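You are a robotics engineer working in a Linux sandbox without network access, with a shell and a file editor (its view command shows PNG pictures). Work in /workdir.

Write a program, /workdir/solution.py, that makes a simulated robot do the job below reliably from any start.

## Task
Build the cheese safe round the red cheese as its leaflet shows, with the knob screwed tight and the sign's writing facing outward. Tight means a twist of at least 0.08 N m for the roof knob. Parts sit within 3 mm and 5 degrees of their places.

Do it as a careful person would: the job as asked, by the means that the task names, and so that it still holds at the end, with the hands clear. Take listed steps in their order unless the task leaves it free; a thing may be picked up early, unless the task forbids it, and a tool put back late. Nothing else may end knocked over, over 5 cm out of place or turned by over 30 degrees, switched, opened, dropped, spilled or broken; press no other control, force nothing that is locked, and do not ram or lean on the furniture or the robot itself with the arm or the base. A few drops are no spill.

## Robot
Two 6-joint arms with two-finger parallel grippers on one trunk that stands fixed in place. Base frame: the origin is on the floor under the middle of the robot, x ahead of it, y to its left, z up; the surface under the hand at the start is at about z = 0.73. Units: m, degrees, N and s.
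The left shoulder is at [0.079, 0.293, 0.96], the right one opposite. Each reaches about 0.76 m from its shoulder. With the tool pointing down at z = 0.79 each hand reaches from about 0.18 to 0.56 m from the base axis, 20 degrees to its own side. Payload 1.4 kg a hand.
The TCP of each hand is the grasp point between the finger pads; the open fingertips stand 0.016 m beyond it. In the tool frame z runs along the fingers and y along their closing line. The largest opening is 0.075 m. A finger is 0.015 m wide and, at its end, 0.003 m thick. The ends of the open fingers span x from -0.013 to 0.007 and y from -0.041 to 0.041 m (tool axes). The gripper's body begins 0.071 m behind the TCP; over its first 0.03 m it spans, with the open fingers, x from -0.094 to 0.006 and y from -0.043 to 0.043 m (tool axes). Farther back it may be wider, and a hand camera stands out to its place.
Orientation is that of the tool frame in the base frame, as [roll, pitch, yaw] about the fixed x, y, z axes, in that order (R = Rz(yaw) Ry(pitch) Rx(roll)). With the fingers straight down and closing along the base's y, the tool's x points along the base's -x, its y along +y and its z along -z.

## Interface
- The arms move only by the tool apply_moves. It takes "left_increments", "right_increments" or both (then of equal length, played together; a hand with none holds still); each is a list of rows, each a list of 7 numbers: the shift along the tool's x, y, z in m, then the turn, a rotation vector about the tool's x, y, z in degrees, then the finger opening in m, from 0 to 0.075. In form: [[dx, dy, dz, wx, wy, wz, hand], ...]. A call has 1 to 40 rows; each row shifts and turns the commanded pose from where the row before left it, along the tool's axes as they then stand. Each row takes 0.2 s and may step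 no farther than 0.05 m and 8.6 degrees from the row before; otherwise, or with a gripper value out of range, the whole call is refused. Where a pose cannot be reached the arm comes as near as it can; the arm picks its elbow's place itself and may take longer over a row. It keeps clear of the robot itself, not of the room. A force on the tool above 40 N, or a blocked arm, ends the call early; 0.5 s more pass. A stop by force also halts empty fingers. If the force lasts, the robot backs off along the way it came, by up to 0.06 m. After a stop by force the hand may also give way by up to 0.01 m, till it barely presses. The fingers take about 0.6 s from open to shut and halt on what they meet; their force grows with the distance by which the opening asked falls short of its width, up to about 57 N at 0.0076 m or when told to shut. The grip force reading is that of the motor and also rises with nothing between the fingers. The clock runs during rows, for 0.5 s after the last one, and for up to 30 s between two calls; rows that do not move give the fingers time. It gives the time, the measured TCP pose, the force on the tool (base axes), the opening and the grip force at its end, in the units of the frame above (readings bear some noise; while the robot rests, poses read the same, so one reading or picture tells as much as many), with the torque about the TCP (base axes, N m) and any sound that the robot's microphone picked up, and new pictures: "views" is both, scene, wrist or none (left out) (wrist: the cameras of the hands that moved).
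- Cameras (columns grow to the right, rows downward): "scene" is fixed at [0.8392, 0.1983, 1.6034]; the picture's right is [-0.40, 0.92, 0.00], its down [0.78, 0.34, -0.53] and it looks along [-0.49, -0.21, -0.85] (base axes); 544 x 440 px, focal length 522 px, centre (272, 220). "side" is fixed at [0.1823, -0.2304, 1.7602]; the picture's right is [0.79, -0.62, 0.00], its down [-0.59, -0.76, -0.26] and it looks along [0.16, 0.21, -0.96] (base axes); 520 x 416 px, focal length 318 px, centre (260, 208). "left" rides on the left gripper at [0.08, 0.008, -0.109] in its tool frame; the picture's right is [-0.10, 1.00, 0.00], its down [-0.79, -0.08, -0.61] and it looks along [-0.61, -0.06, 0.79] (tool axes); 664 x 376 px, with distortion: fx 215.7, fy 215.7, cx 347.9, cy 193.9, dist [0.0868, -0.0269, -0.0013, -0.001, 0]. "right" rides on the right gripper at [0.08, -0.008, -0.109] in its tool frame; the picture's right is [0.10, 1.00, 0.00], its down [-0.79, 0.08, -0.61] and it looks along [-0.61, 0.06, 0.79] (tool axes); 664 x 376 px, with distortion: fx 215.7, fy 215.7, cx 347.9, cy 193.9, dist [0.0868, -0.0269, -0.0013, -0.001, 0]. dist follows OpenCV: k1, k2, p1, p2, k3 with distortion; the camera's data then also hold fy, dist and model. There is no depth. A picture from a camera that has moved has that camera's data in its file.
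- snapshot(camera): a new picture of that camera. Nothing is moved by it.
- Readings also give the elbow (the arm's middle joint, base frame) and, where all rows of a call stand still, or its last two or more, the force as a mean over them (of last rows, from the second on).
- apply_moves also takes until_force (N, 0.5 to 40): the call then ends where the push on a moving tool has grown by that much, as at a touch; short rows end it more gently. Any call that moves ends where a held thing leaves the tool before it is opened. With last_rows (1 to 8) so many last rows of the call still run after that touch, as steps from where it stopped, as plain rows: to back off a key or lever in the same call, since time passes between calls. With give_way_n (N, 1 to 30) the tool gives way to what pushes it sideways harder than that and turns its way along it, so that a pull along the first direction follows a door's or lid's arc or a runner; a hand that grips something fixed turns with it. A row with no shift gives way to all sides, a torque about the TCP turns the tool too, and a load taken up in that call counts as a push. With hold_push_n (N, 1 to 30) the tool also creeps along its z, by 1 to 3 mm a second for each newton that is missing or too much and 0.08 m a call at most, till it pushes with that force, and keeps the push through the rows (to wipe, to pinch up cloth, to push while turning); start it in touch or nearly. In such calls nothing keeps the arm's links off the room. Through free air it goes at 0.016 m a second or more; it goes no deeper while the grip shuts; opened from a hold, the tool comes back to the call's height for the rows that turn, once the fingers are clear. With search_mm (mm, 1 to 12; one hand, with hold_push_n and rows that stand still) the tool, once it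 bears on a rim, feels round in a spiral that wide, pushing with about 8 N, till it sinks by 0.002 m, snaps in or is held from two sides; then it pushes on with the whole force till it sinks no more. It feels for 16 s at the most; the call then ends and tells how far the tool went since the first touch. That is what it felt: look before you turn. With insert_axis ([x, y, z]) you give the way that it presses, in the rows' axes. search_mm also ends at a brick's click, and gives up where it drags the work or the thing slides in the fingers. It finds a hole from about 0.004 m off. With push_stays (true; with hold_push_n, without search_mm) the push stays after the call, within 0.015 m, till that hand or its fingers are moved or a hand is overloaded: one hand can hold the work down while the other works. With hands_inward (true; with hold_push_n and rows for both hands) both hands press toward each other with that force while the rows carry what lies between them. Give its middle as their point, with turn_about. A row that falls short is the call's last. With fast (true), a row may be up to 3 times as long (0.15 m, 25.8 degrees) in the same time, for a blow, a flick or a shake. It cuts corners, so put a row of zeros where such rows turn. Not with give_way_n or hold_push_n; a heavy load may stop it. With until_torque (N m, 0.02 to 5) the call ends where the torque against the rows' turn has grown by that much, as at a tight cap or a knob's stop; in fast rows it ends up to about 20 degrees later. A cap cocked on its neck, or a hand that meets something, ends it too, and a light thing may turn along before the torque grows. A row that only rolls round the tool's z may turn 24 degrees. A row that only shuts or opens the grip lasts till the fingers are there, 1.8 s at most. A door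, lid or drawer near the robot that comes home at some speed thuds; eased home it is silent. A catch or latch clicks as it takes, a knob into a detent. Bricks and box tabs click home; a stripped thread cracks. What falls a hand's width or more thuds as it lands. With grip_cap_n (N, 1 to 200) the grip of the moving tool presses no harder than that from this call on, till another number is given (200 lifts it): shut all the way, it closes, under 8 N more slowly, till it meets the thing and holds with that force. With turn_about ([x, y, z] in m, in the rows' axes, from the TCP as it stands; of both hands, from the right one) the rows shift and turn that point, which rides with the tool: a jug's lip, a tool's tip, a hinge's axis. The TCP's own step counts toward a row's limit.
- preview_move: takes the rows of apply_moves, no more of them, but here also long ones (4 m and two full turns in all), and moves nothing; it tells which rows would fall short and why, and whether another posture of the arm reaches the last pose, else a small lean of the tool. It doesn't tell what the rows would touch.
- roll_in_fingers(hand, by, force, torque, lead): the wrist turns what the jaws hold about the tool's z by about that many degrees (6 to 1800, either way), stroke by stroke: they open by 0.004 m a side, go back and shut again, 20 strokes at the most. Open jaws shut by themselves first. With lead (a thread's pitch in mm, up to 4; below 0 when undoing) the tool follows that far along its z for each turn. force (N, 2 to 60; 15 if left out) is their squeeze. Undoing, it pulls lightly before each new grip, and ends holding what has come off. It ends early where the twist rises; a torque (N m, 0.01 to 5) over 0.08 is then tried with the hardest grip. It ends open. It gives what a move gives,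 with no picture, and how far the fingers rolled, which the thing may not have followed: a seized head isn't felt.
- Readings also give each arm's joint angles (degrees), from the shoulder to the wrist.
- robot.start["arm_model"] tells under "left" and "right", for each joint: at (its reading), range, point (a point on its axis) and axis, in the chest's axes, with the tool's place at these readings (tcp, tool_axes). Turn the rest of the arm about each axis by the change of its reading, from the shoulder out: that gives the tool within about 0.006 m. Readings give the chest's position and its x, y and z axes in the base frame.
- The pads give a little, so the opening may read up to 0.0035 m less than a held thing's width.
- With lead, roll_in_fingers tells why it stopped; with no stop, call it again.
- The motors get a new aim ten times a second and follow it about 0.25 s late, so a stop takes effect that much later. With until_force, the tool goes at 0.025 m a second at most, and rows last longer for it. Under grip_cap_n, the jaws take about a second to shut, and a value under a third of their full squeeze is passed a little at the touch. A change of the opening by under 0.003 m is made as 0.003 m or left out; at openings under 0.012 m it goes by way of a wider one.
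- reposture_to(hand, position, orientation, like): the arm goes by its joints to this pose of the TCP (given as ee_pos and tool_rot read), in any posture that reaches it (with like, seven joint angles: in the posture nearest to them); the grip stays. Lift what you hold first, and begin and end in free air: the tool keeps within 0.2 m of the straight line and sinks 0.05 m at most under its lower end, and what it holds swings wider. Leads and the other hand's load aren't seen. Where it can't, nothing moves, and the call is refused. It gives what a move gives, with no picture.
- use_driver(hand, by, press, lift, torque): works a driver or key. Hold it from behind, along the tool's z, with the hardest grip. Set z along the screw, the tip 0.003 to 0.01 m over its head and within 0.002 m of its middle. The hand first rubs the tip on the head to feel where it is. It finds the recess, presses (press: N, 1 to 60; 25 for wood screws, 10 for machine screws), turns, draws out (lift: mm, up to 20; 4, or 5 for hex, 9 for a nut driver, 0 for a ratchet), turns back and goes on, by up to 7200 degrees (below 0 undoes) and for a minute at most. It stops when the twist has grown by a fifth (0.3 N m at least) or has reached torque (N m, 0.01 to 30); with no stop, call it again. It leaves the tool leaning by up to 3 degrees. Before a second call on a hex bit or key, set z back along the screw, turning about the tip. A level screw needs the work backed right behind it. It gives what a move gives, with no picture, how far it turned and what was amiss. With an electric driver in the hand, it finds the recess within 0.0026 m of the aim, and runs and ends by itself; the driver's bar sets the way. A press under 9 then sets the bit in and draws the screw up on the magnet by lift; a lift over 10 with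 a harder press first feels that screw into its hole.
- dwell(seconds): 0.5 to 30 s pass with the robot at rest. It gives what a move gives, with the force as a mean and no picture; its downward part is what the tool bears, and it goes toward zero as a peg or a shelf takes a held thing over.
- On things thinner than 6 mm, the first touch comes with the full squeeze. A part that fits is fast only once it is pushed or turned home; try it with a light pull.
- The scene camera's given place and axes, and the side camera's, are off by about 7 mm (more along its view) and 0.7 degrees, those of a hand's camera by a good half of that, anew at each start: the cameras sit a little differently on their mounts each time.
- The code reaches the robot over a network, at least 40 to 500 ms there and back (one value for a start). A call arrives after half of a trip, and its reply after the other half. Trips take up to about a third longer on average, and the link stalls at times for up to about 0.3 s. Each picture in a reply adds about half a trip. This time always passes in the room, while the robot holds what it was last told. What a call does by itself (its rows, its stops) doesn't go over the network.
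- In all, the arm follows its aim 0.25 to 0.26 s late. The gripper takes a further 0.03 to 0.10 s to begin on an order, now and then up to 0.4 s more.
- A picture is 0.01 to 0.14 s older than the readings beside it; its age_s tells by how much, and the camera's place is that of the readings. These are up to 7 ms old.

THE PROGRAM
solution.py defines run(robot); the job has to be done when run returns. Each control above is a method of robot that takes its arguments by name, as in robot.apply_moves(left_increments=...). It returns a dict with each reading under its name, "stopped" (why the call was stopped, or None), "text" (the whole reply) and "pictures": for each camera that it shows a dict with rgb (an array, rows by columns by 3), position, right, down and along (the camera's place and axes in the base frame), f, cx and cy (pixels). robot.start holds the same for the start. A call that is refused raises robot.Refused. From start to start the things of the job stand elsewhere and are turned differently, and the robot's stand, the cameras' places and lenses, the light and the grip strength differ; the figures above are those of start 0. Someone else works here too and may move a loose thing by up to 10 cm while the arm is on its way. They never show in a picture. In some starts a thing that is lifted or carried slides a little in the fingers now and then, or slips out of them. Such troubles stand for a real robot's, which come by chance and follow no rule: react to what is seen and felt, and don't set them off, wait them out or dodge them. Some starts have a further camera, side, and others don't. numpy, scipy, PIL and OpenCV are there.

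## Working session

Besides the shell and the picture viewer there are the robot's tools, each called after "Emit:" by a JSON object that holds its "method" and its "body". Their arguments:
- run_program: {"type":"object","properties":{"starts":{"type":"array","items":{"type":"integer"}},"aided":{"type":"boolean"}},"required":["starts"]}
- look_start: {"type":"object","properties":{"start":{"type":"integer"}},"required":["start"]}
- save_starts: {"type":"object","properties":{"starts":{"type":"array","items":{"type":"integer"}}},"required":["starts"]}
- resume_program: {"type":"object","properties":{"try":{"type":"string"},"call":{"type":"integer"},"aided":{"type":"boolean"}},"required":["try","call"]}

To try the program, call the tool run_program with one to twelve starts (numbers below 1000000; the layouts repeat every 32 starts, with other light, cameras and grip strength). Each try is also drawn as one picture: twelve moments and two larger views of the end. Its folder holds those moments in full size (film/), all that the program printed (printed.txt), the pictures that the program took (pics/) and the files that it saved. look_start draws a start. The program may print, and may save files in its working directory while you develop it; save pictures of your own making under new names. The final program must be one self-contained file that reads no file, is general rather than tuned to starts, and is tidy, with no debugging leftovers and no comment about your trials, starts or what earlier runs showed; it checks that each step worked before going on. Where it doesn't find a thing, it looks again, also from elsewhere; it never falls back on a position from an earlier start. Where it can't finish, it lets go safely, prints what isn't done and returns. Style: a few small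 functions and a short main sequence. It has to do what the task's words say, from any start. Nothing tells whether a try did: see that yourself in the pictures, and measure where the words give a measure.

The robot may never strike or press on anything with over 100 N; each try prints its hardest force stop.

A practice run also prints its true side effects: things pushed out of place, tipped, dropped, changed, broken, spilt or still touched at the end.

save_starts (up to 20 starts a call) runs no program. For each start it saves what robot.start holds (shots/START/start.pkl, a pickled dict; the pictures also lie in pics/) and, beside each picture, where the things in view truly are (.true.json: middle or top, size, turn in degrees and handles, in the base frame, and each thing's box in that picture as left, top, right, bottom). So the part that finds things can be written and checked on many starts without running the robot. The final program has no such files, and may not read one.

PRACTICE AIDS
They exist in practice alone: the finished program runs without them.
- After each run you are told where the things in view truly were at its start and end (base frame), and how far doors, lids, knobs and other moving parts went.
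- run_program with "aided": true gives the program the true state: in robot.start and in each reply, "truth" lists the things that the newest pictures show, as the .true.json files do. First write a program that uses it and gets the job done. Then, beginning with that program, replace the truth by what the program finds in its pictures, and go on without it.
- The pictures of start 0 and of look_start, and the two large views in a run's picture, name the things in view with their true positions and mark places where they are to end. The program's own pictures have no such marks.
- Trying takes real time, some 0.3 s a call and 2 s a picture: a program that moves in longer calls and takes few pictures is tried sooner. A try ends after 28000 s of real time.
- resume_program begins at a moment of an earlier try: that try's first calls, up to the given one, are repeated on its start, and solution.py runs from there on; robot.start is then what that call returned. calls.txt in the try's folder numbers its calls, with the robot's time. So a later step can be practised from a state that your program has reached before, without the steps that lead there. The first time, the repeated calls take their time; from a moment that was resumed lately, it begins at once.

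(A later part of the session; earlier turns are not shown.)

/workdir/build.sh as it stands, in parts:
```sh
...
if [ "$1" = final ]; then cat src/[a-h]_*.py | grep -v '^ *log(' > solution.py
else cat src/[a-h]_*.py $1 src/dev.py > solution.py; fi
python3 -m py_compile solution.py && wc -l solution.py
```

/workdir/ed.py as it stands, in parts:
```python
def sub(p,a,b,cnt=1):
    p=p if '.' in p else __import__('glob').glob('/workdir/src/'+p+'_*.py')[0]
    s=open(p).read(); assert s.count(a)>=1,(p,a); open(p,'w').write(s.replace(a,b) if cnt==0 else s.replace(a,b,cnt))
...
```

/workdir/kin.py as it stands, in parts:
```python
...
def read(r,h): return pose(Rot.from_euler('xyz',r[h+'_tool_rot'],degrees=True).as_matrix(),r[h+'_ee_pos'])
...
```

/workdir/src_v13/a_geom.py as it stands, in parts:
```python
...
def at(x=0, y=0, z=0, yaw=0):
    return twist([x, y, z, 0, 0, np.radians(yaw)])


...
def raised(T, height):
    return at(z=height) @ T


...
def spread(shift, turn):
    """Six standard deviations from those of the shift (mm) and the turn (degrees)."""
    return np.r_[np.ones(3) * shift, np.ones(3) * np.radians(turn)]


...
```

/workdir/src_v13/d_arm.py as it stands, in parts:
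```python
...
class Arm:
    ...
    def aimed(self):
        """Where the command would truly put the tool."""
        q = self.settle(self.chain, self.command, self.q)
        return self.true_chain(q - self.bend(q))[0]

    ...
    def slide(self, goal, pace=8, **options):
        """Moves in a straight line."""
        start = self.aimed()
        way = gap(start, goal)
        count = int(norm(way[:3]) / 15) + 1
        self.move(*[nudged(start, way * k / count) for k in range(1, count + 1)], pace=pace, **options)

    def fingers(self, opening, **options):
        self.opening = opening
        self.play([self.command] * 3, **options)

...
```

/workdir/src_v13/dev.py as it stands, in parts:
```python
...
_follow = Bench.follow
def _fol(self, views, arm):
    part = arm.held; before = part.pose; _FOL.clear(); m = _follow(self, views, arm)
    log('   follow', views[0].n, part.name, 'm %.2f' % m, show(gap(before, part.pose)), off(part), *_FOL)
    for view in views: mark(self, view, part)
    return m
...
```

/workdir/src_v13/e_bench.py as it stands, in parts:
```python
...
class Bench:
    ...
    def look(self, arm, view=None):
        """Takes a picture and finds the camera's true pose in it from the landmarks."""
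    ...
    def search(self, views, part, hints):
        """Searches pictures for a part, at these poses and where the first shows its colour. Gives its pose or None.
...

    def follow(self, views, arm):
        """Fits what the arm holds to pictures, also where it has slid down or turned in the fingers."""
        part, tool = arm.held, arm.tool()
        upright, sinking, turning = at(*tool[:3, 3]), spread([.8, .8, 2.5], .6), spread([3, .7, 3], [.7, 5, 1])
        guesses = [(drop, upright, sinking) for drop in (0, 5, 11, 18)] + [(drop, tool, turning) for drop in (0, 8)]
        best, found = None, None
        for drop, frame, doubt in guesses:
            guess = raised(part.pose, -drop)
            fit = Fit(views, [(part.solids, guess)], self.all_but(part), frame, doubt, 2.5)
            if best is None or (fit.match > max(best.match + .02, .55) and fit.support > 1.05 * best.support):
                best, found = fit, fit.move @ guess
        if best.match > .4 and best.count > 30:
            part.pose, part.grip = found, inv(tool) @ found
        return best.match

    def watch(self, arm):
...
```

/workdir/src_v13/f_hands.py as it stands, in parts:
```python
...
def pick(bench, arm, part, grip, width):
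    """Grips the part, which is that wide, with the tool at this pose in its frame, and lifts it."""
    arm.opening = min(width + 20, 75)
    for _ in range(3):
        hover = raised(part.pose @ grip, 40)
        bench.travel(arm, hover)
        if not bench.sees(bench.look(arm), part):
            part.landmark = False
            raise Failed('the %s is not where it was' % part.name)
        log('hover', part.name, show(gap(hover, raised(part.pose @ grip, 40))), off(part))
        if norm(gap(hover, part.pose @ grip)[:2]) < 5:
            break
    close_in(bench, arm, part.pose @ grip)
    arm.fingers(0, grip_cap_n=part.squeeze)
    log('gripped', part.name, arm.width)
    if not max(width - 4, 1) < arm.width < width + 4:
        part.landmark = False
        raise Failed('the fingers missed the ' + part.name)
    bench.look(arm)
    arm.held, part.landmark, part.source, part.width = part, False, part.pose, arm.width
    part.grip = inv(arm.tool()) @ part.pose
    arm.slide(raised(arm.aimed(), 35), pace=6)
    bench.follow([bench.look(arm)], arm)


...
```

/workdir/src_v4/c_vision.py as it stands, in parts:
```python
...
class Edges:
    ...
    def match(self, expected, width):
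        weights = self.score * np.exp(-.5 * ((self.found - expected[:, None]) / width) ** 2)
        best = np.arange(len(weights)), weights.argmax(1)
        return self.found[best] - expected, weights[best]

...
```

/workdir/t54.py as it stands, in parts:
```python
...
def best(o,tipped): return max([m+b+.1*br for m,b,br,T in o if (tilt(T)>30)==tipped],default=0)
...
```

```bash
cd /workdir && cat > t61.py <<'E'
import re,glob,sys,numpy as np,collections
np.set_printoptions(precision=1,suppress=True,linewidth=200)
S=collections.defaultdict(list)
for d in sorted(sum([glob.glob('runs/%s_start*'%r) for r in sys.argv[1:]],[])):
    last=''; n=0
    for l in open(d+'/dev.log'):
        t=l.split('] ',1)[-1].strip()
        if t.startswith('gripped'): n=0
        if t.startswith('follow'):
            a=[np.array(x.split(),float) for x in re.findall(r'\[([^\]]*)\]',t)]
            ms=re.findall(r'(\d\.\d\d)/(\d+)',t); m=t.split(' m ')[1][:4]
            k=[i for i,x in enumerate(ms) if x[0]==m]
            if len(a)>1: S[t.split()[2],min(n,2)].append((d[5:],k[0] if k else -1,a[0],a[1],t.split()[1]))
            n+=1
for key in sorted(S):
    r=S[key]; tb=np.array([x[3] for x in r]); 
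    print(key,len(r),'rms',np.sqrt((tb**2).mean(0)),'k',np.bincount([x[1] for x in r],minlength=6))
    for x in r:
        if x[1]>=4 or np.abs(x[3]).max()>3.2: print('     ',x[0],'p'+x[4],'k%d'%x[1],x[2],'tb',x[3])
E
python3 t61.py 041 047 | sed 's/  */ /g; s/\[ /[/g'
```

```text
('cheese', 0) 27 rms [0.7 0.7 0.4] k [26 0 0 0 0 1]
 047_start1041 p47 k5 [2. 0.2 -0.7 -0.1 -3.2 0.1] tb [-1.9 0.8 0.4]
('cheese', 1) 27 rms [0.5 0.7 0.4] k [27 0 0 0 0 0]
('dish', 0) 24 rms [0.7 0.7 1.1] k [14 1 0 0 6 3]
 041_start160 p13 k5 [-1.5 1.2 -13.2 -2.4 2.7 -0.3] tb [-0.1 -1.2 2.7]
 041_start166 p13 k5 [-0.5 0.9 1.1 -1.6 -1.9 0.4] tb [0.5 0.9 -0.3]
 041_start173 p12 k4 [-0.3 -1.4 1.4 2.1 1.4 -0.3] tb [1.1 0.3 0. ]
 041_start181 p13 k4 [-1.8 -1.4 0.8 -1.8 0. 0.4] tb [-0.1 0.3 0.6]
 047_start1018 p11 k5 [-0.7 0.1 0.3 1.1 1.5 -0.1] tb [-0.1 0.3 -0. ]
 047_start1027 p14 k4 [-0.7 0.9 0.4 1.6 0.2 -0.2] tb [0.1 0.2 0.3]
 047_start1048 p14 k4 [0.4 -0.9 2.1 2.4 1.2 -0.1] tb [0.7 -0.8 -1. ]
 047_start1050 p11 k4 [-1.1 -0.2 0.5 1.3 2.1 -0.1] tb [0.7 0.8 -0.1]
 047_start1055 p13 k4 [-1.7 0.1 1.6 -2.3 -0.5 0.1] tb [0.2 0.8 0.3]
('dish', 1) 24 rms [0.5 0.5 0.8] k [20 1 0 0 1 2]
 041_start165 p14 k5 [-1.4 -0.8 -0.2 -2.2 1.4 0.5] tb [-0.8 0.3 1.3]
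 047_start1037 p17 k5 [-0.1 0.2 0.1 1.4 0.7 -0. ] tb [0.4 -0.4 0.6]
 047_start1041 p16 k4 [-0.9 -0.8 1. -0.8 -0.5 0.3] tb [0.6 0.9 0.6]
('knob', 0) 34 rms [0.5 0.6 0.6] k [31 2 0 0 1 0]
 041_start184 p125 k4 [-1.4 -4.1 5.9 -2.6 1.2 -0. ] tb [-0.4 -0.9 1.9]
('knob', 1) 34 rms [0.4 0.5 0.6] k [32 0 0 0 2 0]
 041_start170 p117 k4 [0.8 0.4 0.1 1.9 -3.5 0. ] tb [-0.7 0. -0.1]
 047_start1055 p24 k4 [0.6 -3.1 -1. -3.5 -0.2 0.1] tb [0.5 -0. -0.3]
('post', 0) 97 rms [0.5 0.4 2.1] k [93 1 0 0 2 1]
 041_start162 p52 k4 [1.7 0. -2.5 0.1 -2. -0.2] tb [-0.2 -0.2 3.5]
 041_start165 p64 k0 [-0.9 0.1 -3.1 -0.1 0.2 -0.1] tb [-0.1 -0.5 3.9]
 041_start170 p57 k0 [-1.7 0.2 -3.5 0.2 0.7 -0.1] tb [-0.3 -0.3 4.7]
 041_start181 p72 k0 [0.8 0.1 -4.6 -0.2 -0.2 -0.1] tb [0.3 -1. 5.4]
 041_start184 p69 k4 [-0.9 -2. -2.2 -1.8 0.2 0.5] tb [-0.5 1. 5.1]
 047_start1023 p53 k0 [0.1 0.4 -1.8 0.2 0.1 0. ] tb [0.4 -0.7 3.4]
 047_start1024 p60 k0 [0.5 0.2 -3.7 0.1 -0.1 -0.1] tb [-0.1 -0.6 4.8]
 047_start1026 p47 k0 [0.1 0.9 -0.5 0.7 -0.3 0. ] tb [1.2 -0.6 -12.5]
 047_start1031 p43 k1 [-0.2 -0.1 -3.2 0.1 -0.2 -0.3] tb [0.4 0. 3.6]
 047_start1031 p51 k0 [-0. 0.1 -1.5 0. -0.1 -0.1] tb [-0.2 -0.3 3.5]
 047_start1037 p67 k0 [0.3 0.1 -1.2 -0.3 -0.2 -0.1] tb [-0.1 -0.8 3.7]
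 047_start1041 p71 k0 [-0.2 0.8 -3.7 0.2 -0.1 -0.1] tb [-0.3 -0.2 4.5]
 047_start1052 p56 k5 [-0.4 -3.6 -8.9 -2.9 0.3 -0.3] tb [-0.2 0.6 0.5]
 047_start1055 p70 k0 [0.1 0.1 -3.3 -0.4 0. -0.1] tb [0.5 0.2 4.4]
('post', 1) 97 rms [0.4 0.6 1.5] k [93 1 0 0 2 1]
 041_start165 p65 k0 [0.2 -0.3 0.2 -0.1 -0.2 0.7] tb [-0.1 0.2 4. ]
 041_start181 p73 k0 [0.2 -0. -0.3 0. 0. -0.2] tb [0.1 -0.4 6. ]
 041_start184 p70 k0 [-0.1 -0.2 0.2 -0.3 -0. -0.4] tb [0. 1.3 4.9]
 047_start1024 p61 k0 [0.4 -0.1 -0.1 -0. -0.1 -0.3] tb [-0.7 -0. 5. ]
 047_start1026 p48 k5 [-0.2 -1.9 -6.1 -1.8 0.1 -0. ] tb [0.1 -0.3 -6. ]
 047_start1031 p44 k0 [0.2 0.9 0.1 0.3 -0.1 -0.4] tb [0.2 0.2 3.9]
 047_start1037 p68 k0 [-0.4 -0. 0.1 -0. 0.2 -0.1] tb [-0.4 -0.6 3.9]
 047_start1041 p72 k4 [-0.2 -0. 4.2 -0. -0.1 -0.2] tb [-0.2 0.3 -0.1]
 047_start1048 p41 k4 [-0.3 -3.2 -1.7 -2.6 0.2 -0. ] tb [0.4 0.5 0.6]
('post', 2) 4 rms [0.5 0.4 1.4] k [4 0 0 0 0 0]
('roof', 0) 24 rms [0.5 0.4 0.4] k [24 0 0 0 0 0]
('roof', 1) 24 rms [0.4 0.5 0.4] k [24 0 0 0 0 0]
('screen', 0) 96 rms [0.4 1.7 0.9] k [89 0 0 0 4 3]
 041_start165 p88 k4 [0.4 4. 1.9 0.8 -0.1 0.5] tb [-0.3 -3.4 -1.6]
 041_start170 p97 k4 [1.1 8. 3.6 1.7 -0.3 -0.8] tb [-1.1 -5.9 -4.1]
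 041_start184 p95 k5 [0.3 -3.5 -1.1 -0.5 0.1 0.5] tb [-0.3 3. 0.6]
 047_start1023 p93 k5 [1.1 14.8 -2.8 6.2 -0.7 -1. ] tb [0.1 -9.6 2.9]
 047_start1024 p68 k5 [1. -4.6 -5.2 -0.8 -0.4 -0.4] tb [0.7 4.2 1.9]
 047_start1027 p84 k4 [0.2 8.8 4.2 1.6 -0.2 -0.1] tb [-1. -7.3 -4.3]
 047_start1031 p67 k4 [0.2 -3.6 -0.9 1.7 -0.2 0.6] tb [0.6 5.9 1.2]
('screen', 1) 96 rms [0.6 1. 0.5] k [92 0 1 0 3 0]
 041_start170 p98 k4 [-1.8 -7.9 -3.5 -1.8 0.5 0.2] tb [-0.6 -0.1 0.2]
 047_start1023 p94 k4 [14.5 -0.5 4.3 -0.6 -6.5 1. ] tb [-0.3 -0.4 -0. ]
 047_start1027 p85 k4 [8.6 -1.5 -3.7 -0.7 -1.8 0.4] tb [-0.2 -0.4 -0.1]
 047_start1031 p68 k0 [-0.8 -2.3 1.1 -1. 0.1 -0.5] tb [0.8 7.5 0.5]
('screen', 2) 13 rms [0.9 4. 0.8] k [11 1 0 0 1 0]
 047_start1031 p70 k0 [0. -1.1 1. -0.3 -0.3 0.1] tb [0.7 8.8 -0.3]
 047_start1031 p72 k0 [-0.2 -0.5 1.1 -0.1 0.1 -0. ] tb [1. 9.7 0.1]
 047_start1031 p74 k4 [1.5 9.6 -1.4 6.6 -1.2 -0.3] tb [0.9 5.4 2.1]
('sign', 0) 34 rms [0.4 0.4 1. ] k [33 0 0 0 1 0]
 041_start181 p151 k0 [-0.8 -0.3 -5. 0. 0.2 -0. ] tb [0.2 -0.3 5.1]
 047_start1048 p139 k4 [-0.4 2.3 0.8 1.5 0.1 0.1] tb [-0.4 -0.9 -0.8]
('sign', 1) 34 rms [0.4 0.5 1. ] k [32 0 0 0 2 0]
 041_start163 p150 k4 [-0. 0.2 -0.1 -0. -0.7 0.2] tb [0. -0.5 -0.1]
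 041_start181 p152 k0 [0. 0. 0. 0. 0. 0.] tb [-0.6 0.3 4.1]
 047_start1048 p140 k4 [-0.1 -2.1 -0.1 -2.2 0. 0.1] tb [-0.1 -0.4 -0.6]
```

```bash
cd /workdir && python3 - <<'E'
import glob,re,os
n=0; full=0
for d in sorted(glob.glob('runs/0*_start*')):
    f=d+'/dev.log'
    if not os.path.exists(f): continue
    L=open(f).read().split('\n'); step=''; picks=0; lastgrip=0
    for l in L:
        m=re.match(r'\[(\d+)\] (.*)',l)
        if not m: continue
        if '=====' in l: step=m[2][6:].split(' call')[0]
        if m[2].startswith('gripped'): lastgrip=int(m[1]); n+=1
        if 'trouble' in l and re.search('left the tool|slipped|not where it was',l): print(d[5:],step,m[1],'since grip',int(m[1])-lastgrip,m[2][8:70])
print(n,'grips')
E
grep -h "Trouble" runs/04[0-6]_start*/printed.txt | sort | uniq -c | sort -rn | head -30
```

```text
024_start16 screwing 518 since grip 179 stopped in row 19 (right hand): the held thing left the tool; 
024_start16 screwing 541 since grip 202 stopped in row 23 (right hand): the held thing left the tool; 
024_start16 screwing 582 since grip 243 stopped in row 20 (right hand): the held thing left the tool; 
024_start16 screwing 623 since grip 284 stopped in row 19 (right hand): the held thing left the tool; 
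024_start16 screwing 646 since grip 307 stopped in row 20 (right hand): the held thing left the tool; 
027_start35 cheese 39 since grip 22 the cheese is not where it was
027_start35 cheese 51 since grip 34 the cheese is not where it was
027_start35 cheese 63 since grip 46 the cheese is not where it was
027_start35 cheese 75 since grip 58 the cheese is not where it was
027_start35 cheese 87 since grip 70 the cheese is not where it was
027_start36 dish 20 since grip 20 the dish is not where it was
027_start42 making room 65 since grip 21 the knob is not where it was
027_start54 dish 12 since grip 12 the dish is not where it was
028_start35 cheese 55 since grip 37 the cheese is not where it was
028_start35 roof 458 since grip 2 the roof slipped from the fingers
028_start35 screwing 682 since grip 179 stopped in row 7 (right hand): the held thing left the tool; t
028_start39 cheese 52 since grip 36 the cheese is not where it was
028_start41 screwing 635 since grip 178 stopped in row 5 (left hand): the held thing left the tool; th
028_start42 cheese 76 since grip 31 the cheese is not where it was
028_start48 dish 13 since grip 13 the dish is not where it was
028_start48 screwing 755 since grip 181 stopped in row 5 (right hand): the held thing left the tool; t
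028_start48 sign 800 since grip 226 the sign is not where it was
028_start63 cheese 54 since grip 36 the cheese is not where it was
029_start34 post 2 151 since grip 27 the post is not where it was
029_start34 post 2 164 since grip 40 the post is not where it was
029_start34 roof 427 since grip 2 the roof slipped from the fingers
029_start37 post 3 273 since grip 79 the post is not where it was
029_start37 post 3 286 since grip 92 the post is not where it was
029_start48 cheese 63 since grip 39 the cheese is not where it was
029_start80 dish 20 since grip 20 the dish is not where it was
029_start95 dish 25 since grip 4 the dish slipped from the fingers
032_start80 knob 464 since grip 38 the knob is not where it was
033_start38 knob 415 since grip 25 the knob is not where it was
033_start47 screwing 635 since grip 168 stopped in row 5 (left hand): the held thing left the tool; th
033_start59 dish 17 since grip 17 the dish is not where it was
035_start109 sign 664 since grip 15 the sign slipped from the fingers
035_start109 sign 689 since grip 40 the sign is not where it was
035_start109 sign 712 since grip 63 the sign is not where it was
035_start109 sign 735 since grip 86 the sign is not where it was
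035_start109 sign 758 since grip 109 the sign is not where it was
035_start109 sign 781 since grip 132 the sign is not where it was
035_start109 sign 804 since grip 155 the sign is not where it was
035_start109 sign 827 since grip 178 the sign is not where it was
035_start124 sign 613 since grip 163 the sign is not where it was
036_start60 dish 15 since grip 15 the dish is not where it was
037_start137 knob 419 since grip 26 the knob is not where it was
037_start156 dish 24 since grip 4 the dish slipped from the fingers
037_start159 cheese 87 since grip 36 the cheese is not where it was
041_start163 cheese 100 since grip 2 stopped in row 6 (right hand): the held thing left the tool; t
041_start165 cheese 90 since grip 38 the cheese is not where it was
041_start173 cheese 102 since grip 38 the cheese is not where it was
041_start176 knob 475 since grip 24 the knob is not where it was
041_start181 making room 48 since grip 26 the knob is not where it was
041_start184 dish 32 since grip 32 the dish is not where it was
047_start1026 dish 19 since grip 19 the dish is not where it was
047_start1037 cheese 75 since grip 2 stopped in row 6 (right hand): the held thing left the tool; t
1404 grips
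      6 Trouble: the knob is not found.
      3 Trouble: the right arm cannot reach.
      3 Trouble: the left arm cannot reach.
      3 Trouble: the knob is not where it was.
      3 Trouble: no way to hold the knob.
      2 Trouble: the left arm is at its limits.
      2 Trouble: the fingertip does not go into the socket.
      2 Trouble: the cheese is not where it was.
      1 Trouble: the roof slipped from the fingers.
      1 Trouble: the right arm is at its limits.
      1 Trouble: the right arm fell short.
      1 Trouble: the knob is not seated.
      1 Trouble: the dish is not where it was.
      1 Trouble: the cheese is not seated.
      1 Trouble: stopped in row 6 (right hand): the held thing left the tool; the commanded pose is now the measured one.
```

```bash
cd /workdir && export OMP_NUM_THREADS=1 && cat ed.py && python3 - <<'E'
from ed import *
sub('e','''    def follow(self, views, arm):
        """Fits what the arm holds to pictures, also where it has slid down or turned in the fingers."""
        part, tool = arm.held, arm.tool()
        upright, sinking, turning = at(*tool[:3, 3]), spread([.8, .8, 2.5], .6), spread([3, .7, 3], [.7, 5, 1])
        guesses = [(drop, upright, sinking) for drop in (0, 5, 11, 18)] + [(drop, tool, turning) for drop in (0, 8)]
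''','''    def follow(self, views, arm, turned=True):
        """Fits what the arm holds to pictures, also where it has slid down or may have turned in the fingers."""
        part, tool = arm.held, arm.tool()
        guesses = [(drop, at(*tool[:3, 3]), spread([.8, .8, 2.5], .6)) for drop in (0, 5, 11, 18)]
        guesses += [(drop, tool, spread([3, .7, 3], [.7, 5, 1])) for drop in (0, 8) if turned]
''')
sub('e','''            part.pose, part.grip = found, inv(tool) @ found
        return best.match
''','''            part.pose, part.grip = found, inv(tool) @ found
''')
sub('f','''    arm.slide(raised(arm.aimed(), 35), pace=6)
    bench.follow([bench.look(arm)], arm)''','''    arm.slide(raised(arm.aimed(), 35), pace=6)
    bench.follow([bench.look(arm)], arm, turned=False)''')
s=open('src/dev.py').read()
s=s.replace("def _fol(self, views, arm):","def _fol(self, views, arm, **k):").replace("m = _follow(self, views, arm)","_follow(self, views, arm, **k); m = max(float(f[:4]) for f in _FOL)")
open('src/dev.py','w').write(s)
E
grep -n "follow(" src/*.py; ./build.sh o.py
```

```text
def sub(p,a,b,cnt=1):
    p=p if '.' in p else __import__('glob').glob('/workdir/src/'+p+'_*.py')[0]
    s=open(p).read(); assert s.count(a)>=1,(p,a); open(p,'w').write(s.replace(a,b) if cnt==0 else s.replace(a,b,cnt))
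def between(p,a,b,new):
    p=p if '.' in p else __import__('glob').glob('/workdir/src/'+p+'_*.py')[0]
    s=open(p).read(); i=s.index(a); j=s.index(b,i) if b else len(s); open(p,'w').write(s[:i]+new+s[j:])
src/dev.py:72:    part = arm.held; before = part.pose; _FOL.clear(); _follow(self, views, arm, **k); m = max(float(f[:4]) for f in _FOL)
src/e_bench.py:156:    def follow(self, views, arm, turned=True):
src/f_hands.py:140:    bench.follow([bench.look(arm)], arm, turned=False)
src/f_hands.py:214:    bench.follow(pictures, arm)
src/f_hands.py:224:            bench.follow([bench.look(arm)], arm)
1622 solution.py
```

Emit:
{"method": "run_program", "body": {"starts": [1057,1060,1065,1067,1068,1070,1071,1074,1075,1072,1078,1063], "aided": true}}

```text
start 1057: the program ran to its end; ended at 1447 s after 665 calls; force stops 0; side effects: none; picture: runs/048_start1057/film.png
truly, at the start (base frame, m): corner post middle [0.605, 0.285, 0.802], turned -90.0 degrees; corner post middle [0.605, 0.227, 0.802], turned 0.0 degrees; corner post middle [0.605, 0.169, 0.802], turned -90.0 degrees; corner post middle [0.605, 0.111, 0.802], turned 180.0 degrees; fly screen middle [0.365, 0.23, 0.79], turned -90.0 degrees; fly screen middle [0.411, 0.23, 0.79], turned -90.0 degrees; fly screen middle [0.457, 0.23, 0.79], turned -90.0 degrees; fly screen middle [0.503, 0.23, 0.79], turned -90.0 degrees; cheese dish middle [0.392, -0.197, 0.75], turned 30.0 degrees; waxed cheese truckle middle [0.369, -0.301, 0.761], turned 21.0 degrees; cheese safe roof middle [0.565, -0.24, 0.763], turned -90.0 degrees; slate sign middle [0.36, 0.095, 0.765], turned -90.0 degrees; roof knob middle [0.409, 0.143, 0.755], turned 79.0 degrees; green work board middle [0.49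, -0.01, 0.745], turned -90.0 degrees; cheese safe base middle [0.524, -0.022, 0.754], turned -90.0 degrees
truly, at the end (base frame, m): corner post middle [0.534, 0.112, 0.808], turned 180.0 degrees; corner post middle [0.409, -0.011, 0.808], turned -1.0 degrees; corner post middle [0.41, 0.113, 0.808], turned -90.0 degrees; corner post middle [0.532, -0.012, 0.808], turned 90.0 degrees; fly screen middle [0.409, 0.051, 0.811], turned -91.0 degrees; fly screen middle [0.473, 0.112, 0.811], turned -1.0 degrees; fly screen middle [0.471, -0.011, 0.811], turned -1.0 degrees; fly screen middle [0.533, 0.049, 0.811], turned -91.0 degrees; cheese dish middle [0.472, 0.05, 0.774], turned 28.0 degrees; waxed cheese truckle middle [0.472, 0.05, 0.789], turned 14.0 degrees; cheese safe roof middle [0.471, 0.051, 0.871], turned -92.0 degrees; slate sign middle [0.383, 0.051, 0.771], turned -90.0 degrees; roof knob middle [0.471, 0.051, 0.886], turned -133.0 degrees; cheese safe base middle [0.461, 0.051, 0.754], turned -90.0 degrees; green work board middle [0.49, -0.01, 0.745], turned -90.0 degrees; cheese safe leaflet middle [0.785, -0.062, 0.863], turned -91.0 degrees

start 1060: the program ran to its end; ended at 1441 s after 699 calls; force stops 0; side effects: none; picture: runs/048_start1060/film.png
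truly, at the start (base frame, m): corner post middle [0.605, 0.285, 0.802], turned -90.0 degrees; corner post middle [0.605, 0.227, 0.802], turned 0.0 degrees; corner post middle [0.605, 0.169, 0.802], turned -90.0 degrees; corner post middle [0.605, 0.111, 0.802], turned -180.0 degrees; fly screen middle [0.365, 0.23, 0.79], turned -90.0 degrees; fly screen middle [0.411, 0.23, 0.79], turned -90.0 degrees; fly screen middle [0.457, 0.23, 0.79], turned -90.0 degrees; fly screen middle [0.503, 0.23, 0.79], turned -90.0 degrees; cheese dish middle [0.39, -0.175, 0.75], turned -90.0 degrees; waxed cheese truckle middle [0.406, -0.366, 0.755], turned 163.0 degrees; cheese safe roof middle [0.565, -0.24, 0.763], turned -90.0 degrees; slate sign middle [0.36, 0.095, 0.765], turned -90.0 degrees; roof knob middle [0.366, 0.027, 0.755], turned 142.0 degrees; cheese safe base middle [0.525, -0.022, 0.754], turned -90.0 degrees; green work board middle [0.49, -0.01, 0.745], turned -90.0 degrees
truly, at the end (base frame, m): corner post middle [0.536, 0.111, 0.808], turned 180.0 degrees; corner post middle [0.411, -0.012, 0.808], turned 0.0 degrees; corner post middle [0.412, 0.112, 0.808], turned -91.0 degrees; corner post middle [0.535, -0.013, 0.808], turned 90.0 degrees; fly screen middle [0.411, 0.05, 0.811], turned -91.0 degrees; fly screen middle [0.475, 0.111, 0.811], turned -1.0 degrees; fly screen middle [0.473, -0.013, 0.811], turned -1.0 degrees; fly screen middle [0.536, 0.048, 0.811], turned -91.0 degrees; cheese dish middle [0.475, 0.049, 0.774], turned -94.0 degrees; waxed cheese truckle middle [0.474, 0.048, 0.789], turned 166.0 degrees; cheese safe roof middle [0.473, 0.049, 0.871], turned -91.0 degrees; slate sign middle [0.385, 0.049, 0.771], turned -90.0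 degrees; roof knob middle [0.473, 0.049, 0.886], turned 172.0 degrees; cheese safe base middle [0.463, 0.049, 0.754], turned -90.0 degrees; green work board middle [0.49, -0.01, 0.745], turned -90.0 degrees
Trouble: the fingertip does not go into the socket.

start 1065: the program ran to its end; ended at 1364 s after 689 calls; force stops 0; side effects: none; picture: runs/048_start1065/film.png
truly, at the start (base frame, m): corner post middle [0.605, 0.235, 0.802], turned -90.0 degrees; corner post middle [0.605, 0.177, 0.802], turned 0.0 degrees; corner post middle [0.605, 0.119, 0.802], turned -90.0 degrees; corner post middle [0.605, 0.061, 0.802], turned 180.0 degrees; fly screen middle [0.365, 0.18, 0.79], turned -90.0 degrees; fly screen middle [0.411, 0.18, 0.79], turned -90.0 degrees; fly screen middle [0.457, 0.18, 0.79], turned -90.0 degrees; fly screen middle [0.503, 0.18, 0.79], turned -90.0 degrees; cheese dish middle [0.377, -0.168, 0.75], turned 98.0 degrees; waxed cheese truckle middle [0.387, -0.411, 0.756], turned -25.0 degrees; cheese safe roof middle [0.565, -0.29, 0.763], turned -90.0 degrees; slate sign middle [0.36, 0.045, 0.765], turned -90.0 degrees; roof knob middle [0.419, 0.093, 0.755], turned -90.0 degrees; green work board middle [0.49, -0.06, 0.745], turned -90.0 degrees; cheese safe base middle [0.524, -0.072, 0.754], turned -90.0 degrees
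truly, at the end (base frame, m): corner post middle [0.534, 0.061, 0.808], turned 179.0 degrees; corner post middle [0.408, -0.061, 0.808], turned -1.0 degrees; corner post middle [0.41, 0.063, 0.808], turned -91.0 degrees; corner post middle [0.532, -0.063, 0.808], turned 90.0 degrees; fly screen middle [0.409, 0.002, 0.811], turned -92.0 degrees; fly screen middle [0.473, 0.062, 0.811], turned -2.0 degrees; fly screen middle [0.469, -0.062, 0.811], turned -2.0 degrees; fly screen middle [0.533, -0.002, 0.811], turned -92.0 degrees; cheese dish middle [0.472, -0.001, 0.774], turned 99.0 degrees; waxed cheese truckle middle [0.471, 0.0, 0.789], turned 9.0 degrees; cheese safe roof middle [0.471, 0.0, 0.871], turned -92.0 degrees; slate sign middle [0.382, 0.0, 0.771], turned -91.0 degrees; roof knob middle [0.471, 0.0, 0.886], turned -65.0 degrees; cheese safe base middle [0.46, 0.0, 0.754], turned -91.0 degrees; green work board middle [0.49, -0.06, 0.745], turned -90.0 degrees

start 1067: the program ran to its end; ended at 1270 s after 643 calls; force stops 0; side effects: none; picture: runs/048_start1067/film.png
truly, at the start (base frame, m): corner post middle [0.605, 0.235, 0.802], turned -90.0 degrees; corner post middle [0.605, 0.177, 0.802], turned 0.0 degrees; corner post middle [0.605, 0.119, 0.802], turned -90.0 degrees; corner post middle [0.605, 0.061, 0.802], turned 180.0 degrees; fly screen middle [0.365, 0.18, 0.79], turned -90.0 degrees; fly screen middle [0.411, 0.18, 0.79], turned -90.0 degrees; fly screen middle [0.457, 0.18, 0.79], turned -90.0 degrees; fly screen middle [0.503, 0.18, 0.79], turned -90.0 degrees; cheese dish middle [0.378, -0.238, 0.75], turned -4.0 degrees; waxed cheese truckle middle [0.411, -0.422, 0.751], turned 4.0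 degrees; cheese safe roof middle [0.565, -0.29, 0.763], turned -90.0 degrees; slate sign middle [0.36, 0.045, 0.765], turned -90.0 degrees; roof knob middle [0.397, 0.092, 0.755], turned -170.0 degrees; cheese safe base middle [0.524, -0.072, 0.754], turned -90.0 degrees; green work board middle [0.49, -0.06, 0.745], turned -90.0 degrees
truly, at the end (base frame, m): corner post middle [0.534, 0.062, 0.808], turned 180.0 degrees; corner post middle [0.408, -0.061, 0.808], turned -1.0 degrees; corner post middle [0.41, 0.063, 0.808], turned -90.0 degrees; corner post middle [0.532, -0.062, 0.808], turned 90.0 degrees; fly screen middle [0.409, 0.001, 0.811], turned -91.0 degrees; fly screen middle [0.472, 0.062, 0.811], turned -1.0 degrees; fly screen middle [0.47, -0.062, 0.811], turned -1.0 degrees; fly screen middle [0.533, -0.001, 0.811], turned -91.0 degrees; cheese dish middle [0.472, -0.001, 0.774], turned -3.0 degrees; waxed cheese truckle middle [0.47, -0.001, 0.789], turned 4.0 degrees; cheese safe roof middle [0.471, 0.0, 0.871], turned -91.0 degrees; slate sign middle [0.382, 0.0, 0.771], turned -90.0 degrees; roof knob middle [0.471, 0.0, 0.886], turned -146.0 degrees; cheese safe base middle [0.461, 0.0, 0.754], turned -90.0 degrees; green work board middle [0.49, -0.06, 0.745], turned -90.0 degrees

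start 1068: the program ran to its end; ended at 1351 s after 656 calls; force stops 0; side effects: none; picture: runs/048_start1068/film.png
truly, at the start (base frame, m): corner post middle [0.605, 0.285, 0.802], turned -90.0 degrees; corner post middle [0.605, 0.227, 0.802], turned 0.0 degrees; corner post middle [0.605, 0.169, 0.802], turned -90.0 degrees; corner post middle [0.605, 0.111, 0.802], turned -180.0 degrees; fly screen middle [0.365, 0.23, 0.79], turned -90.0 degrees; fly screen middle [0.411, 0.23, 0.79], turned -90.0 degrees; fly screen middle [0.457, 0.23, 0.79], turned -90.0 degrees; fly screen middle [0.503, 0.23, 0.79], turned -90.0 degrees; cheese dish middle [0.39, -0.175, 0.75], turned -90.0 degrees; waxed cheese truckle middle [0.352, -0.354, 0.757], turned -130.0 degrees; cheese safe roof middle [0.565, -0.24, 0.763], turned -90.0 degrees; slate sign middle [0.36, 0.095, 0.765], turned -90.0 degrees; roof knob middle [0.316, -0.125, 0.745], turned 123.0 degrees; green work board middle [0.49, -0.01, 0.745], turned -90.0 degrees; cheese safe base middle [0.525, -0.022, 0.754], turned -90.0 degrees
truly, at the end (base frame, m): corner post middle [0.534, 0.113, 0.808], turned -180.0 degrees; corner post middle [0.409, -0.01, 0.808], turned -1.0 degrees; corner post middle [0.41, 0.114, 0.808], turned -91.0 degrees; corner post middle [0.533, -0.011, 0.808], turned 90.0 degrees; fly screen middle [0.409, 0.052, 0.811], turned -91.0 degrees; fly screen middle [0.472, 0.113, 0.811], turned -1.0 degrees; fly screen middle [0.471, -0.011, 0.811], turned -1.0 degrees; fly screen middle [0.534, 0.051, 0.811], turned -91.0 degrees; cheese dish middle [0.472, 0.05, 0.774], turned -89.0 degrees; waxed cheese truckle middle [0.471, 0.051, 0.789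], turned -92.0 degrees; cheese safe roof middle [0.471, 0.052, 0.871], turned -91.0 degrees; slate sign middle [0.383, 0.051, 0.771], turned -90.0 degrees; roof knob middle [0.471, 0.052, 0.886], turned 121.0 degrees; cheese safe base middle [0.461, 0.052, 0.754], turned -90.0 degrees; green work board middle [0.49, -0.01, 0.745], turned -90.0 degrees
Trouble: stopped in row 6 (right hand): the held thing left the tool; the commanded pose is now the measured one.

start 1070: the program ran to its end; ended at 1474 s after 628 calls; force stops 0; side effects: none; picture: runs/048_start1070/film.png
truly, at the start (base frame, m): corner post middle [0.605, 0.285, 0.802], turned -90.0 degrees; corner post middle [0.605, 0.227, 0.802], turned 0.0 degrees; corner post middle [0.605, 0.169, 0.802], turned -90.0 degrees; corner post middle [0.605, 0.111, 0.802], turned -180.0 degrees; fly screen middle [0.365, 0.23, 0.79], turned -90.0 degrees; fly screen middle [0.411, 0.23, 0.79], turned -90.0 degrees; fly screen middle [0.457, 0.23, 0.79], turned -90.0 degrees; fly screen middle [0.503, 0.23, 0.79], turned -90.0 degrees; cheese dish middle [0.404, -0.179, 0.75], turned 150.0 degrees; waxed cheese truckle middle [0.397, -0.364, 0.756], turned -150.0 degrees; cheese safe roof middle [0.565, -0.24, 0.763], turned -90.0 degrees; slate sign middle [0.36, 0.095, 0.765], turned -90.0 degrees; roof knob middle [0.314, 0.012, 0.745], turned -122.0 degrees; cheese safe base middle [0.525, -0.022, 0.754], turned -90.0 degrees; green work board middle [0.49, -0.01, 0.745], turned -90.0 degrees
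truly, at the end (base frame, m): corner post middle [0.534, 0.113, 0.808], turned 180.0 degrees; corner post middle [0.408, -0.01, 0.808], turned 0.0 degrees; corner post middle [0.41, 0.114, 0.808], turned -91.0 degrees; corner post middle [0.533, -0.011, 0.808], turned 90.0 degrees; fly screen middle [0.409, 0.053, 0.811], turned -91.0 degrees; fly screen middle [0.472, 0.114, 0.811], turned -1.0 degrees; fly screen middle [0.47, -0.01, 0.811], turned -1.0 degrees; fly screen middle [0.533, 0.05, 0.811], turned -91.0 degrees; cheese dish middle [0.472, 0.05, 0.774], turned 152.0 degrees; waxed cheese truckle middle [0.471, 0.05, 0.789], turned -154.0 degrees; cheese safe roof middle [0.471, 0.052, 0.871], turned -91.0 degrees; slate sign middle [0.383, 0.052, 0.771], turned -90.0 degrees; roof knob middle [0.471, 0.052, 0.886], turned -124.0 degrees; cheese safe base middle [0.461, 0.052, 0.754], turned -90.0 degrees; green work board middle [0.49, -0.01, 0.745], turned -90.0 degrees; cheese safe leaflet middle [0.793, -0.081, 0.863], turned -93.0 degrees

start 1071: the program ran to its end; ended at 1446 s after 703 calls; force stops 0; side effects: none; picture: runs/048_start1071/film.png
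truly, at the start (base frame, m): corner post middle [0.605, 0.235, 0.802], turned -90.0 degrees; corner post middle [0.605, 0.177, 0.802], turned 0.0 degrees; corner post middle [0.605, 0.119, 0.802], turned -90.0 degrees; corner post middle [0.605, 0.061, 0.802], turned -180.0 degrees; fly screen middle [0.365, 0.18, 0.79], turned -90.0 degrees; fly screen middle [0.411, 0.18, 0.79], turned -90.0 degrees; fly screen middle [0.457, 0.18, 0.79], turned -90.0 degrees; fly screen middle [0.503, 0.18, 0.79], turned -90.0 degrees; cheese dish middle [0.39, -0.225, 0.75], turned -90.0 degrees; waxed cheese truckle middle [0.354, -0.36, 0.761], turned -64.0 degrees; cheese safe roof middle [0.565, -0.29, 0.763], turned -90.0 degrees; slate sign middle [0.36, 0.045, 0.765], turned -90.0 degrees; roof knob middle [0.337, -0.016, 0.755], turned -33.0 degrees; green work board middle [0.49, -0.06, 0.745], turned -90.0 degrees; cheese safe base middle [0.525, -0.072, 0.754], turned -90.0 degrees
truly, at the end (base frame, m): corner post middle [0.534, 0.062, 0.808], turned 180.0 degrees; corner post middle [0.409, -0.061, 0.808], turned -1.0 degrees; corner post middle [0.41, 0.063, 0.808], turned -90.0 degrees; corner post middle [0.533, -0.062, 0.808], turned 90.0 degrees; fly screen middle [0.409, 0.002, 0.811], turned -91.0 degrees; fly screen middle [0.472, 0.063, 0.811], turned -1.0 degrees; fly screen middle [0.47, -0.061, 0.811], turned -1.0 degrees; fly screen middle [0.533, -0.001, 0.811], turned -91.0 degrees; cheese dish middle [0.471, -0.001, 0.774], turned -92.0 degrees; waxed cheese truckle middle [0.471, -0.001, 0.789], turned -58.0 degrees; cheese safe roof middle [0.471, 0.0, 0.871], turned -91.0 degrees; slate sign middle [0.383, 0.001, 0.771], turned -90.0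 degrees; roof knob middle [0.471, 0.0, 0.886], turned 2.0 degrees; cheese safe base middle [0.461, 0.001, 0.754], turned -90.0 degrees; green work board middle [0.49, -0.06, 0.745], turned -90.0 degrees
Trouble: the fingertip does not go into the socket.
Trouble: the cheese is not seated.

start 1074: the program ran to its end; ended at 1618 s after 690 calls; force stops 0; side effects: none; picture: runs/048_start1074/film.png
truly, at the start (base frame, m): corner post middle [0.555, 0.285, 0.802], turned -90.0 degrees; corner post middle [0.555, 0.227, 0.802], turned 0.0 degrees; corner post middle [0.555, 0.169, 0.802], turned -90.0 degrees; corner post middle [0.555, 0.111, 0.802], turned -180.0 degrees; fly screen middle [0.315, 0.23, 0.79], turned -90.0 degrees; fly screen middle [0.361, 0.23, 0.79], turned -90.0 degrees; fly screen middle [0.407, 0.23, 0.79], turned -90.0 degrees; fly screen middle [0.453, 0.23, 0.79], turned -90.0 degrees; cheese dish middle [0.34, -0.175, 0.75], turned -90.0 degrees; waxed cheese truckle middle [0.384, -0.271, 0.761], turned 9.0 degrees; cheese safe roof middle [0.515, -0.24, 0.763], turned -90.0 degrees; slate sign middle [0.31, 0.095, 0.765], turned -90.0 degrees; roof knob middle [0.316, -0.088, 0.755], turned 119.0 degrees; green work board middle [0.44, -0.01, 0.745], turned -90.0 degrees; cheese safe base middle [0.475, -0.022, 0.754], turned -90.0 degrees
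truly, at the end (base frame, m): corner post middle [0.513, 0.078, 0.808], turned -180.0 degrees; corner post middle [0.389, -0.046, 0.808], turned 0.0 degrees; corner post middle [0.389, 0.078, 0.808], turned -90.0 degrees; corner post middle [0.513, -0.046, 0.808], turned 90.0 degrees; fly screen middle [0.389, 0.016, 0.811], turned -91.0 degrees; fly screen middle [0.452, 0.078, 0.811], turned -1.0 degrees; fly screen middle [0.45, -0.046, 0.811], turned -1.0 degrees; fly screen middle [0.513, 0.015, 0.811], turned -91.0 degrees; cheese dish middle [0.452, 0.015, 0.774], turned -90.0 degrees; waxed cheese truckle middle [0.451, 0.015, 0.789], turned 8.0 degrees; cheese safe roof middle [0.451, 0.016, 0.871], turned -91.0 degrees; slate sign middle [0.362, 0.015, 0.771], turned -90.0 degrees; roof knob middle [0.451, 0.016, 0.886], turned 147.0 degrees; green work board middle [0.44, -0.01, 0.745], turned -90.0 degrees; cheese safe base middle [0.44, 0.016, 0.754], turned -90.0 degrees
Trouble: the dish is not where it was.

start 1075: the program ran to its end; ended at 1189 s after 616 calls; force stops 0; side effects: none; picture: runs/048_start1075/film.png
truly, at the start (base frame, m): corner post middle [0.605, 0.235, 0.802], turned -90.0 degrees; corner post middle [0.605, 0.177, 0.802], turned 0.0 degrees; corner post middle [0.605, 0.119, 0.802], turned -90.0 degrees; corner post middle [0.605, 0.061, 0.802], turned -180.0 degrees; fly screen middle [0.365, 0.18, 0.79], turned -90.0 degrees; fly screen middle [0.411, 0.18, 0.79], turned -90.0 degrees; fly screen middle [0.457, 0.18, 0.79], turned -90.0 degrees; fly screen middle [0.503, 0.18, 0.79], turned -90.0 degrees; cheese dish middle [0.419, -0.234, 0.75], turned 116.0 degrees; waxed cheese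 truckle middle [0.409, -0.355, 0.761], turned 77.0 degrees; cheese safe roof middle [0.565, -0.29, 0.763], turned -90.0 degrees; slate sign middle [0.36, 0.045, 0.765], turned -90.0 degrees; roof knob middle [0.316, 0.13, 0.745], turned 90.0 degrees; green work board middle [0.49, -0.06, 0.745], turned -90.0 degrees; cheese safe base middle [0.525, -0.072, 0.754], turned -90.0 degrees
truly, at the end (base frame, m): corner post middle [0.534, 0.06, 0.808], turned 180.0 degrees; corner post middle [0.409, -0.063, 0.808], turned -1.0 degrees; corner post middle [0.409, 0.061, 0.808], turned -90.0 degrees; corner post middle [0.533, -0.064, 0.808], turned 90.0 degrees; fly screen middle [0.409, 0.0, 0.811], turned -91.0 degrees; fly screen middle [0.472, 0.061, 0.811], turned -1.0 degrees; fly screen middle [0.47, -0.063, 0.811], turned -1.0 degrees; fly screen middle [0.533, -0.002, 0.811], turned -91.0 degrees; cheese dish middle [0.472, -0.003, 0.774], turned 113.0 degrees; waxed cheese truckle middle [0.472, -0.002, 0.789], turned 79.0 degrees; cheese safe roof middle [0.471, -0.001, 0.871], turned -91.0 degrees; slate sign middle [0.382, -0.001, 0.771], turned -90.0 degrees; roof knob middle [0.471, -0.001, 0.886], turned 85.0 degrees; cheese safe base middle [0.461, -0.001, 0.754], turned -90.0 degrees; green work board middle [0.49, -0.06, 0.745], turned -90.0 degrees

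start 1072: the program ran to its end; ended at 1285 s after 628 calls; force stops 0; side effects: none; picture: runs/048_start1072/film.png
truly, at the start (base frame, m): corner post middle [0.605, 0.185, 0.802], turned -90.0 degrees; corner post middle [0.605, 0.127, 0.802], turned 0.0 degrees; corner post middle [0.605, 0.069, 0.802], turned -90.0 degrees; corner post middle [0.605, 0.011, 0.802], turned -180.0 degrees; fly screen middle [0.365, 0.13, 0.79], turned -90.0 degrees; fly screen middle [0.411, 0.13, 0.79], turned -90.0 degrees; fly screen middle [0.457, 0.13, 0.79], turned -90.0 degrees; fly screen middle [0.503, 0.13, 0.79], turned -90.0 degrees; cheese dish middle [0.39, -0.275, 0.75], turned -90.0 degrees; waxed cheese truckle middle [0.45, -0.47, 0.751], turned -62.0 degrees; cheese safe roof middle [0.565, -0.34, 0.763], turned -90.0 degrees; slate sign middle [0.36, -0.005, 0.765], turned -90.0 degrees; roof knob middle [0.314, -0.038, 0.745], turned -130.0 degrees; cheese safe base middle [0.525, -0.122, 0.754], turned -90.0 degrees; green work board middle [0.49, -0.11, 0.745], turned -90.0 degrees
truly, at the end (base frame, m): corner post middle [0.538, 0.006, 0.808], turned 180.0 degrees; corner post middle [0.412, -0.116, 0.808], turned 0.0 degrees; corner post middle [0.414, 0.008, 0.808], turned -91.0 degrees; corner post middle [0.536, -0.119, 0.808], turned 89.0 degrees; fly screen middle [0.413, -0.054, 0.811], turned -92.0 degrees; fly screen middle [0.477, 0.007, 0.811], turned -2.0 degrees; fly screen middle [0.474, -0.118, 0.811], turned -2.0 degrees; fly screen middle [0.537, -0.057, 0.811], turned -92.0 degrees; cheese dish middle [0.475, -0.056, 0.774], turned -106.0 degrees; waxed cheese truckle middle [0.474, -0.056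, 0.789], turned -59.0 degrees; cheese safe roof middle [0.475, -0.055, 0.871], turned -92.0 degrees; slate sign middle [0.386, -0.054, 0.771], turned -91.0 degrees; roof knob middle [0.475, -0.055, 0.886], turned -108.0 degrees; cheese safe base middle [0.464, -0.055, 0.754], turned -91.0 degrees; green work board middle [0.49, -0.11, 0.745], turned -90.0 degrees

start 1078: the program ran to its end; ended at 343 s after 199 calls; force stops 0; side effects: none; picture: runs/048_start1078/film.png
truly, at the start (base frame, m): corner post middle [0.555, 0.235, 0.802], turned -90.0 degrees; corner post middle [0.555, 0.177, 0.802], turned 0.0 degrees; corner post middle [0.555, 0.119, 0.802], turned -90.0 degrees; corner post middle [0.555, 0.061, 0.802], turned -180.0 degrees; fly screen middle [0.315, 0.18, 0.79], turned -90.0 degrees; fly screen middle [0.361, 0.18, 0.79], turned -90.0 degrees; fly screen middle [0.407, 0.18, 0.79], turned -90.0 degrees; fly screen middle [0.453, 0.18, 0.79], turned -90.0 degrees; cheese dish middle [0.326, -0.245, 0.75], turned 87.0 degrees; waxed cheese truckle middle [0.382, -0.422, 0.751], turned -32.0 degrees; cheese safe roof middle [0.515, -0.29, 0.763], turned -90.0 degrees; slate sign middle [0.31, 0.045, 0.765], turned -90.0 degrees; roof knob middle [0.279, -0.019, 0.755], turned 20.0 degrees; cheese safe base middle [0.475, -0.072, 0.754], turned -90.0 degrees; green work board middle [0.44, -0.06, 0.745], turned -90.0 degrees
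truly, at the end (base frame, m): corner post middle [0.555, 0.235, 0.802], turned -90.0 degrees; corner post middle [0.555, 0.177, 0.802], turned 0.0 degrees; corner post middle [0.555, 0.119, 0.802], turned -90.0 degrees; corner post middle [0.555, 0.061, 0.802], turned -180.0 degrees; fly screen middle [0.315, 0.18, 0.79], turned -90.0 degrees; fly screen middle [0.361, 0.18, 0.79], turned -90.0 degrees; fly screen middle [0.407, 0.18, 0.79], turned -90.0 degrees; fly screen middle [0.453, 0.18, 0.79], turned -90.0 degrees; cheese dish middle [0.484, -0.071, 0.774], turned 79.0 degrees; waxed cheese truckle middle [0.382, -0.422, 0.751], turned -32.0 degrees; cheese safe roof middle [0.515, -0.29, 0.763], turned -90.0 degrees; slate sign middle [0.31, 0.045, 0.765], turned -90.0 degrees; roof knob middle [0.279, -0.019, 0.755], turned 20.0 degrees; green work board middle [0.44, -0.06, 0.745], turned -90.0 degrees; cheese safe base middle [0.474, -0.071, 0.754], turned -90.0 degrees
Trouble: the fingertip does not go into the socket.
Trouble: the fingertip does not go into the socket.
Trouble: the fingertip does not go into the socket.
Trouble: the fingertip does not go into the socket.
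Trouble: the fingertip does not go into the socket.
Trouble: the fingertip does not go into the socket.
Trouble: the fingertip does not go into the socket.
Trouble: the fingertip does not go into the socket.

start 1063: the program ran to its end; ended at 1516 s after 713 calls; force stops 0; side effects: none; picture: runs/048_start1063/film.png
truly, at the start (base frame, m): corner post middle [0.605, 0.285, 0.802], turned -90.0 degrees; corner post middle [0.605, 0.227, 0.802], turned 0.0 degrees; corner post middle [0.605, 0.169, 0.802], turned -90.0 degrees; corner post middle [0.605, 0.111, 0.802], turned -180.0 degrees; fly screen middle [0.365, 0.23, 0.79], turned -90.0 degrees; fly screen middle [0.411, 0.23, 0.79], turned -90.0 degrees; fly screen middle [0.457, 0.23, 0.79], turned -90.0 degrees; fly screen middle [0.503, 0.23, 0.79], turned -90.0 degrees; cheese dish middle [0.39, -0.175, 0.75], turned -90.0 degrees; waxed cheese truckle middle [0.366, -0.322, 0.761], turned 6.0 degrees; cheese safe roof middle [0.565, -0.24, 0.763], turned -90.0 degrees; slate sign middle [0.36, 0.095, 0.765], turned -90.0 degrees; roof knob middle [0.329, -0.098, 0.755], turned 20.0 degrees; cheese safe base middle [0.525, -0.022, 0.754], turned -90.0 degrees; green work board middle [0.49, -0.01, 0.745], turned -90.0 degrees
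truly, at the end (base frame, m): corner post middle [0.534, 0.111, 0.808], turned -180.0 degrees; corner post middle [0.41, -0.013, 0.808], turned 0.0 degrees; corner post middle [0.41, 0.111, 0.808], turned -89.0 degrees; corner post middle [0.534, -0.013, 0.808], turned 90.0 degrees; fly screen middle [0.41, 0.05, 0.811], turned -91.0 degrees; fly screen middle [0.472, 0.111, 0.811], turned -1.0 degrees; fly screen middle [0.471, -0.013, 0.811], turned -1.0 degrees; fly screen middle [0.534, 0.048, 0.811], turned -91.0 degrees; cheese dish middle [0.473, 0.048, 0.774], turned -89.0 degrees; waxed cheese truckle middle [0.471, 0.048, 0.789], turned 4.0 degrees; cheese safe roof middle [0.472, 0.049, 0.871], turned -91.0 degrees; slate sign middle [0.383, 0.048, 0.771], turned -90.0 degrees; roof knob middle [0.472, 0.049, 0.886], turned 22.0 degrees; cheese safe base middle [0.461, 0.049, 0.754], turned -90.0 degrees; green work board middle [0.49, -0.01, 0.745], turned -90.0 degrees
Trouble: the cheese is not seated.
Trouble: the cheese is not seated.
```

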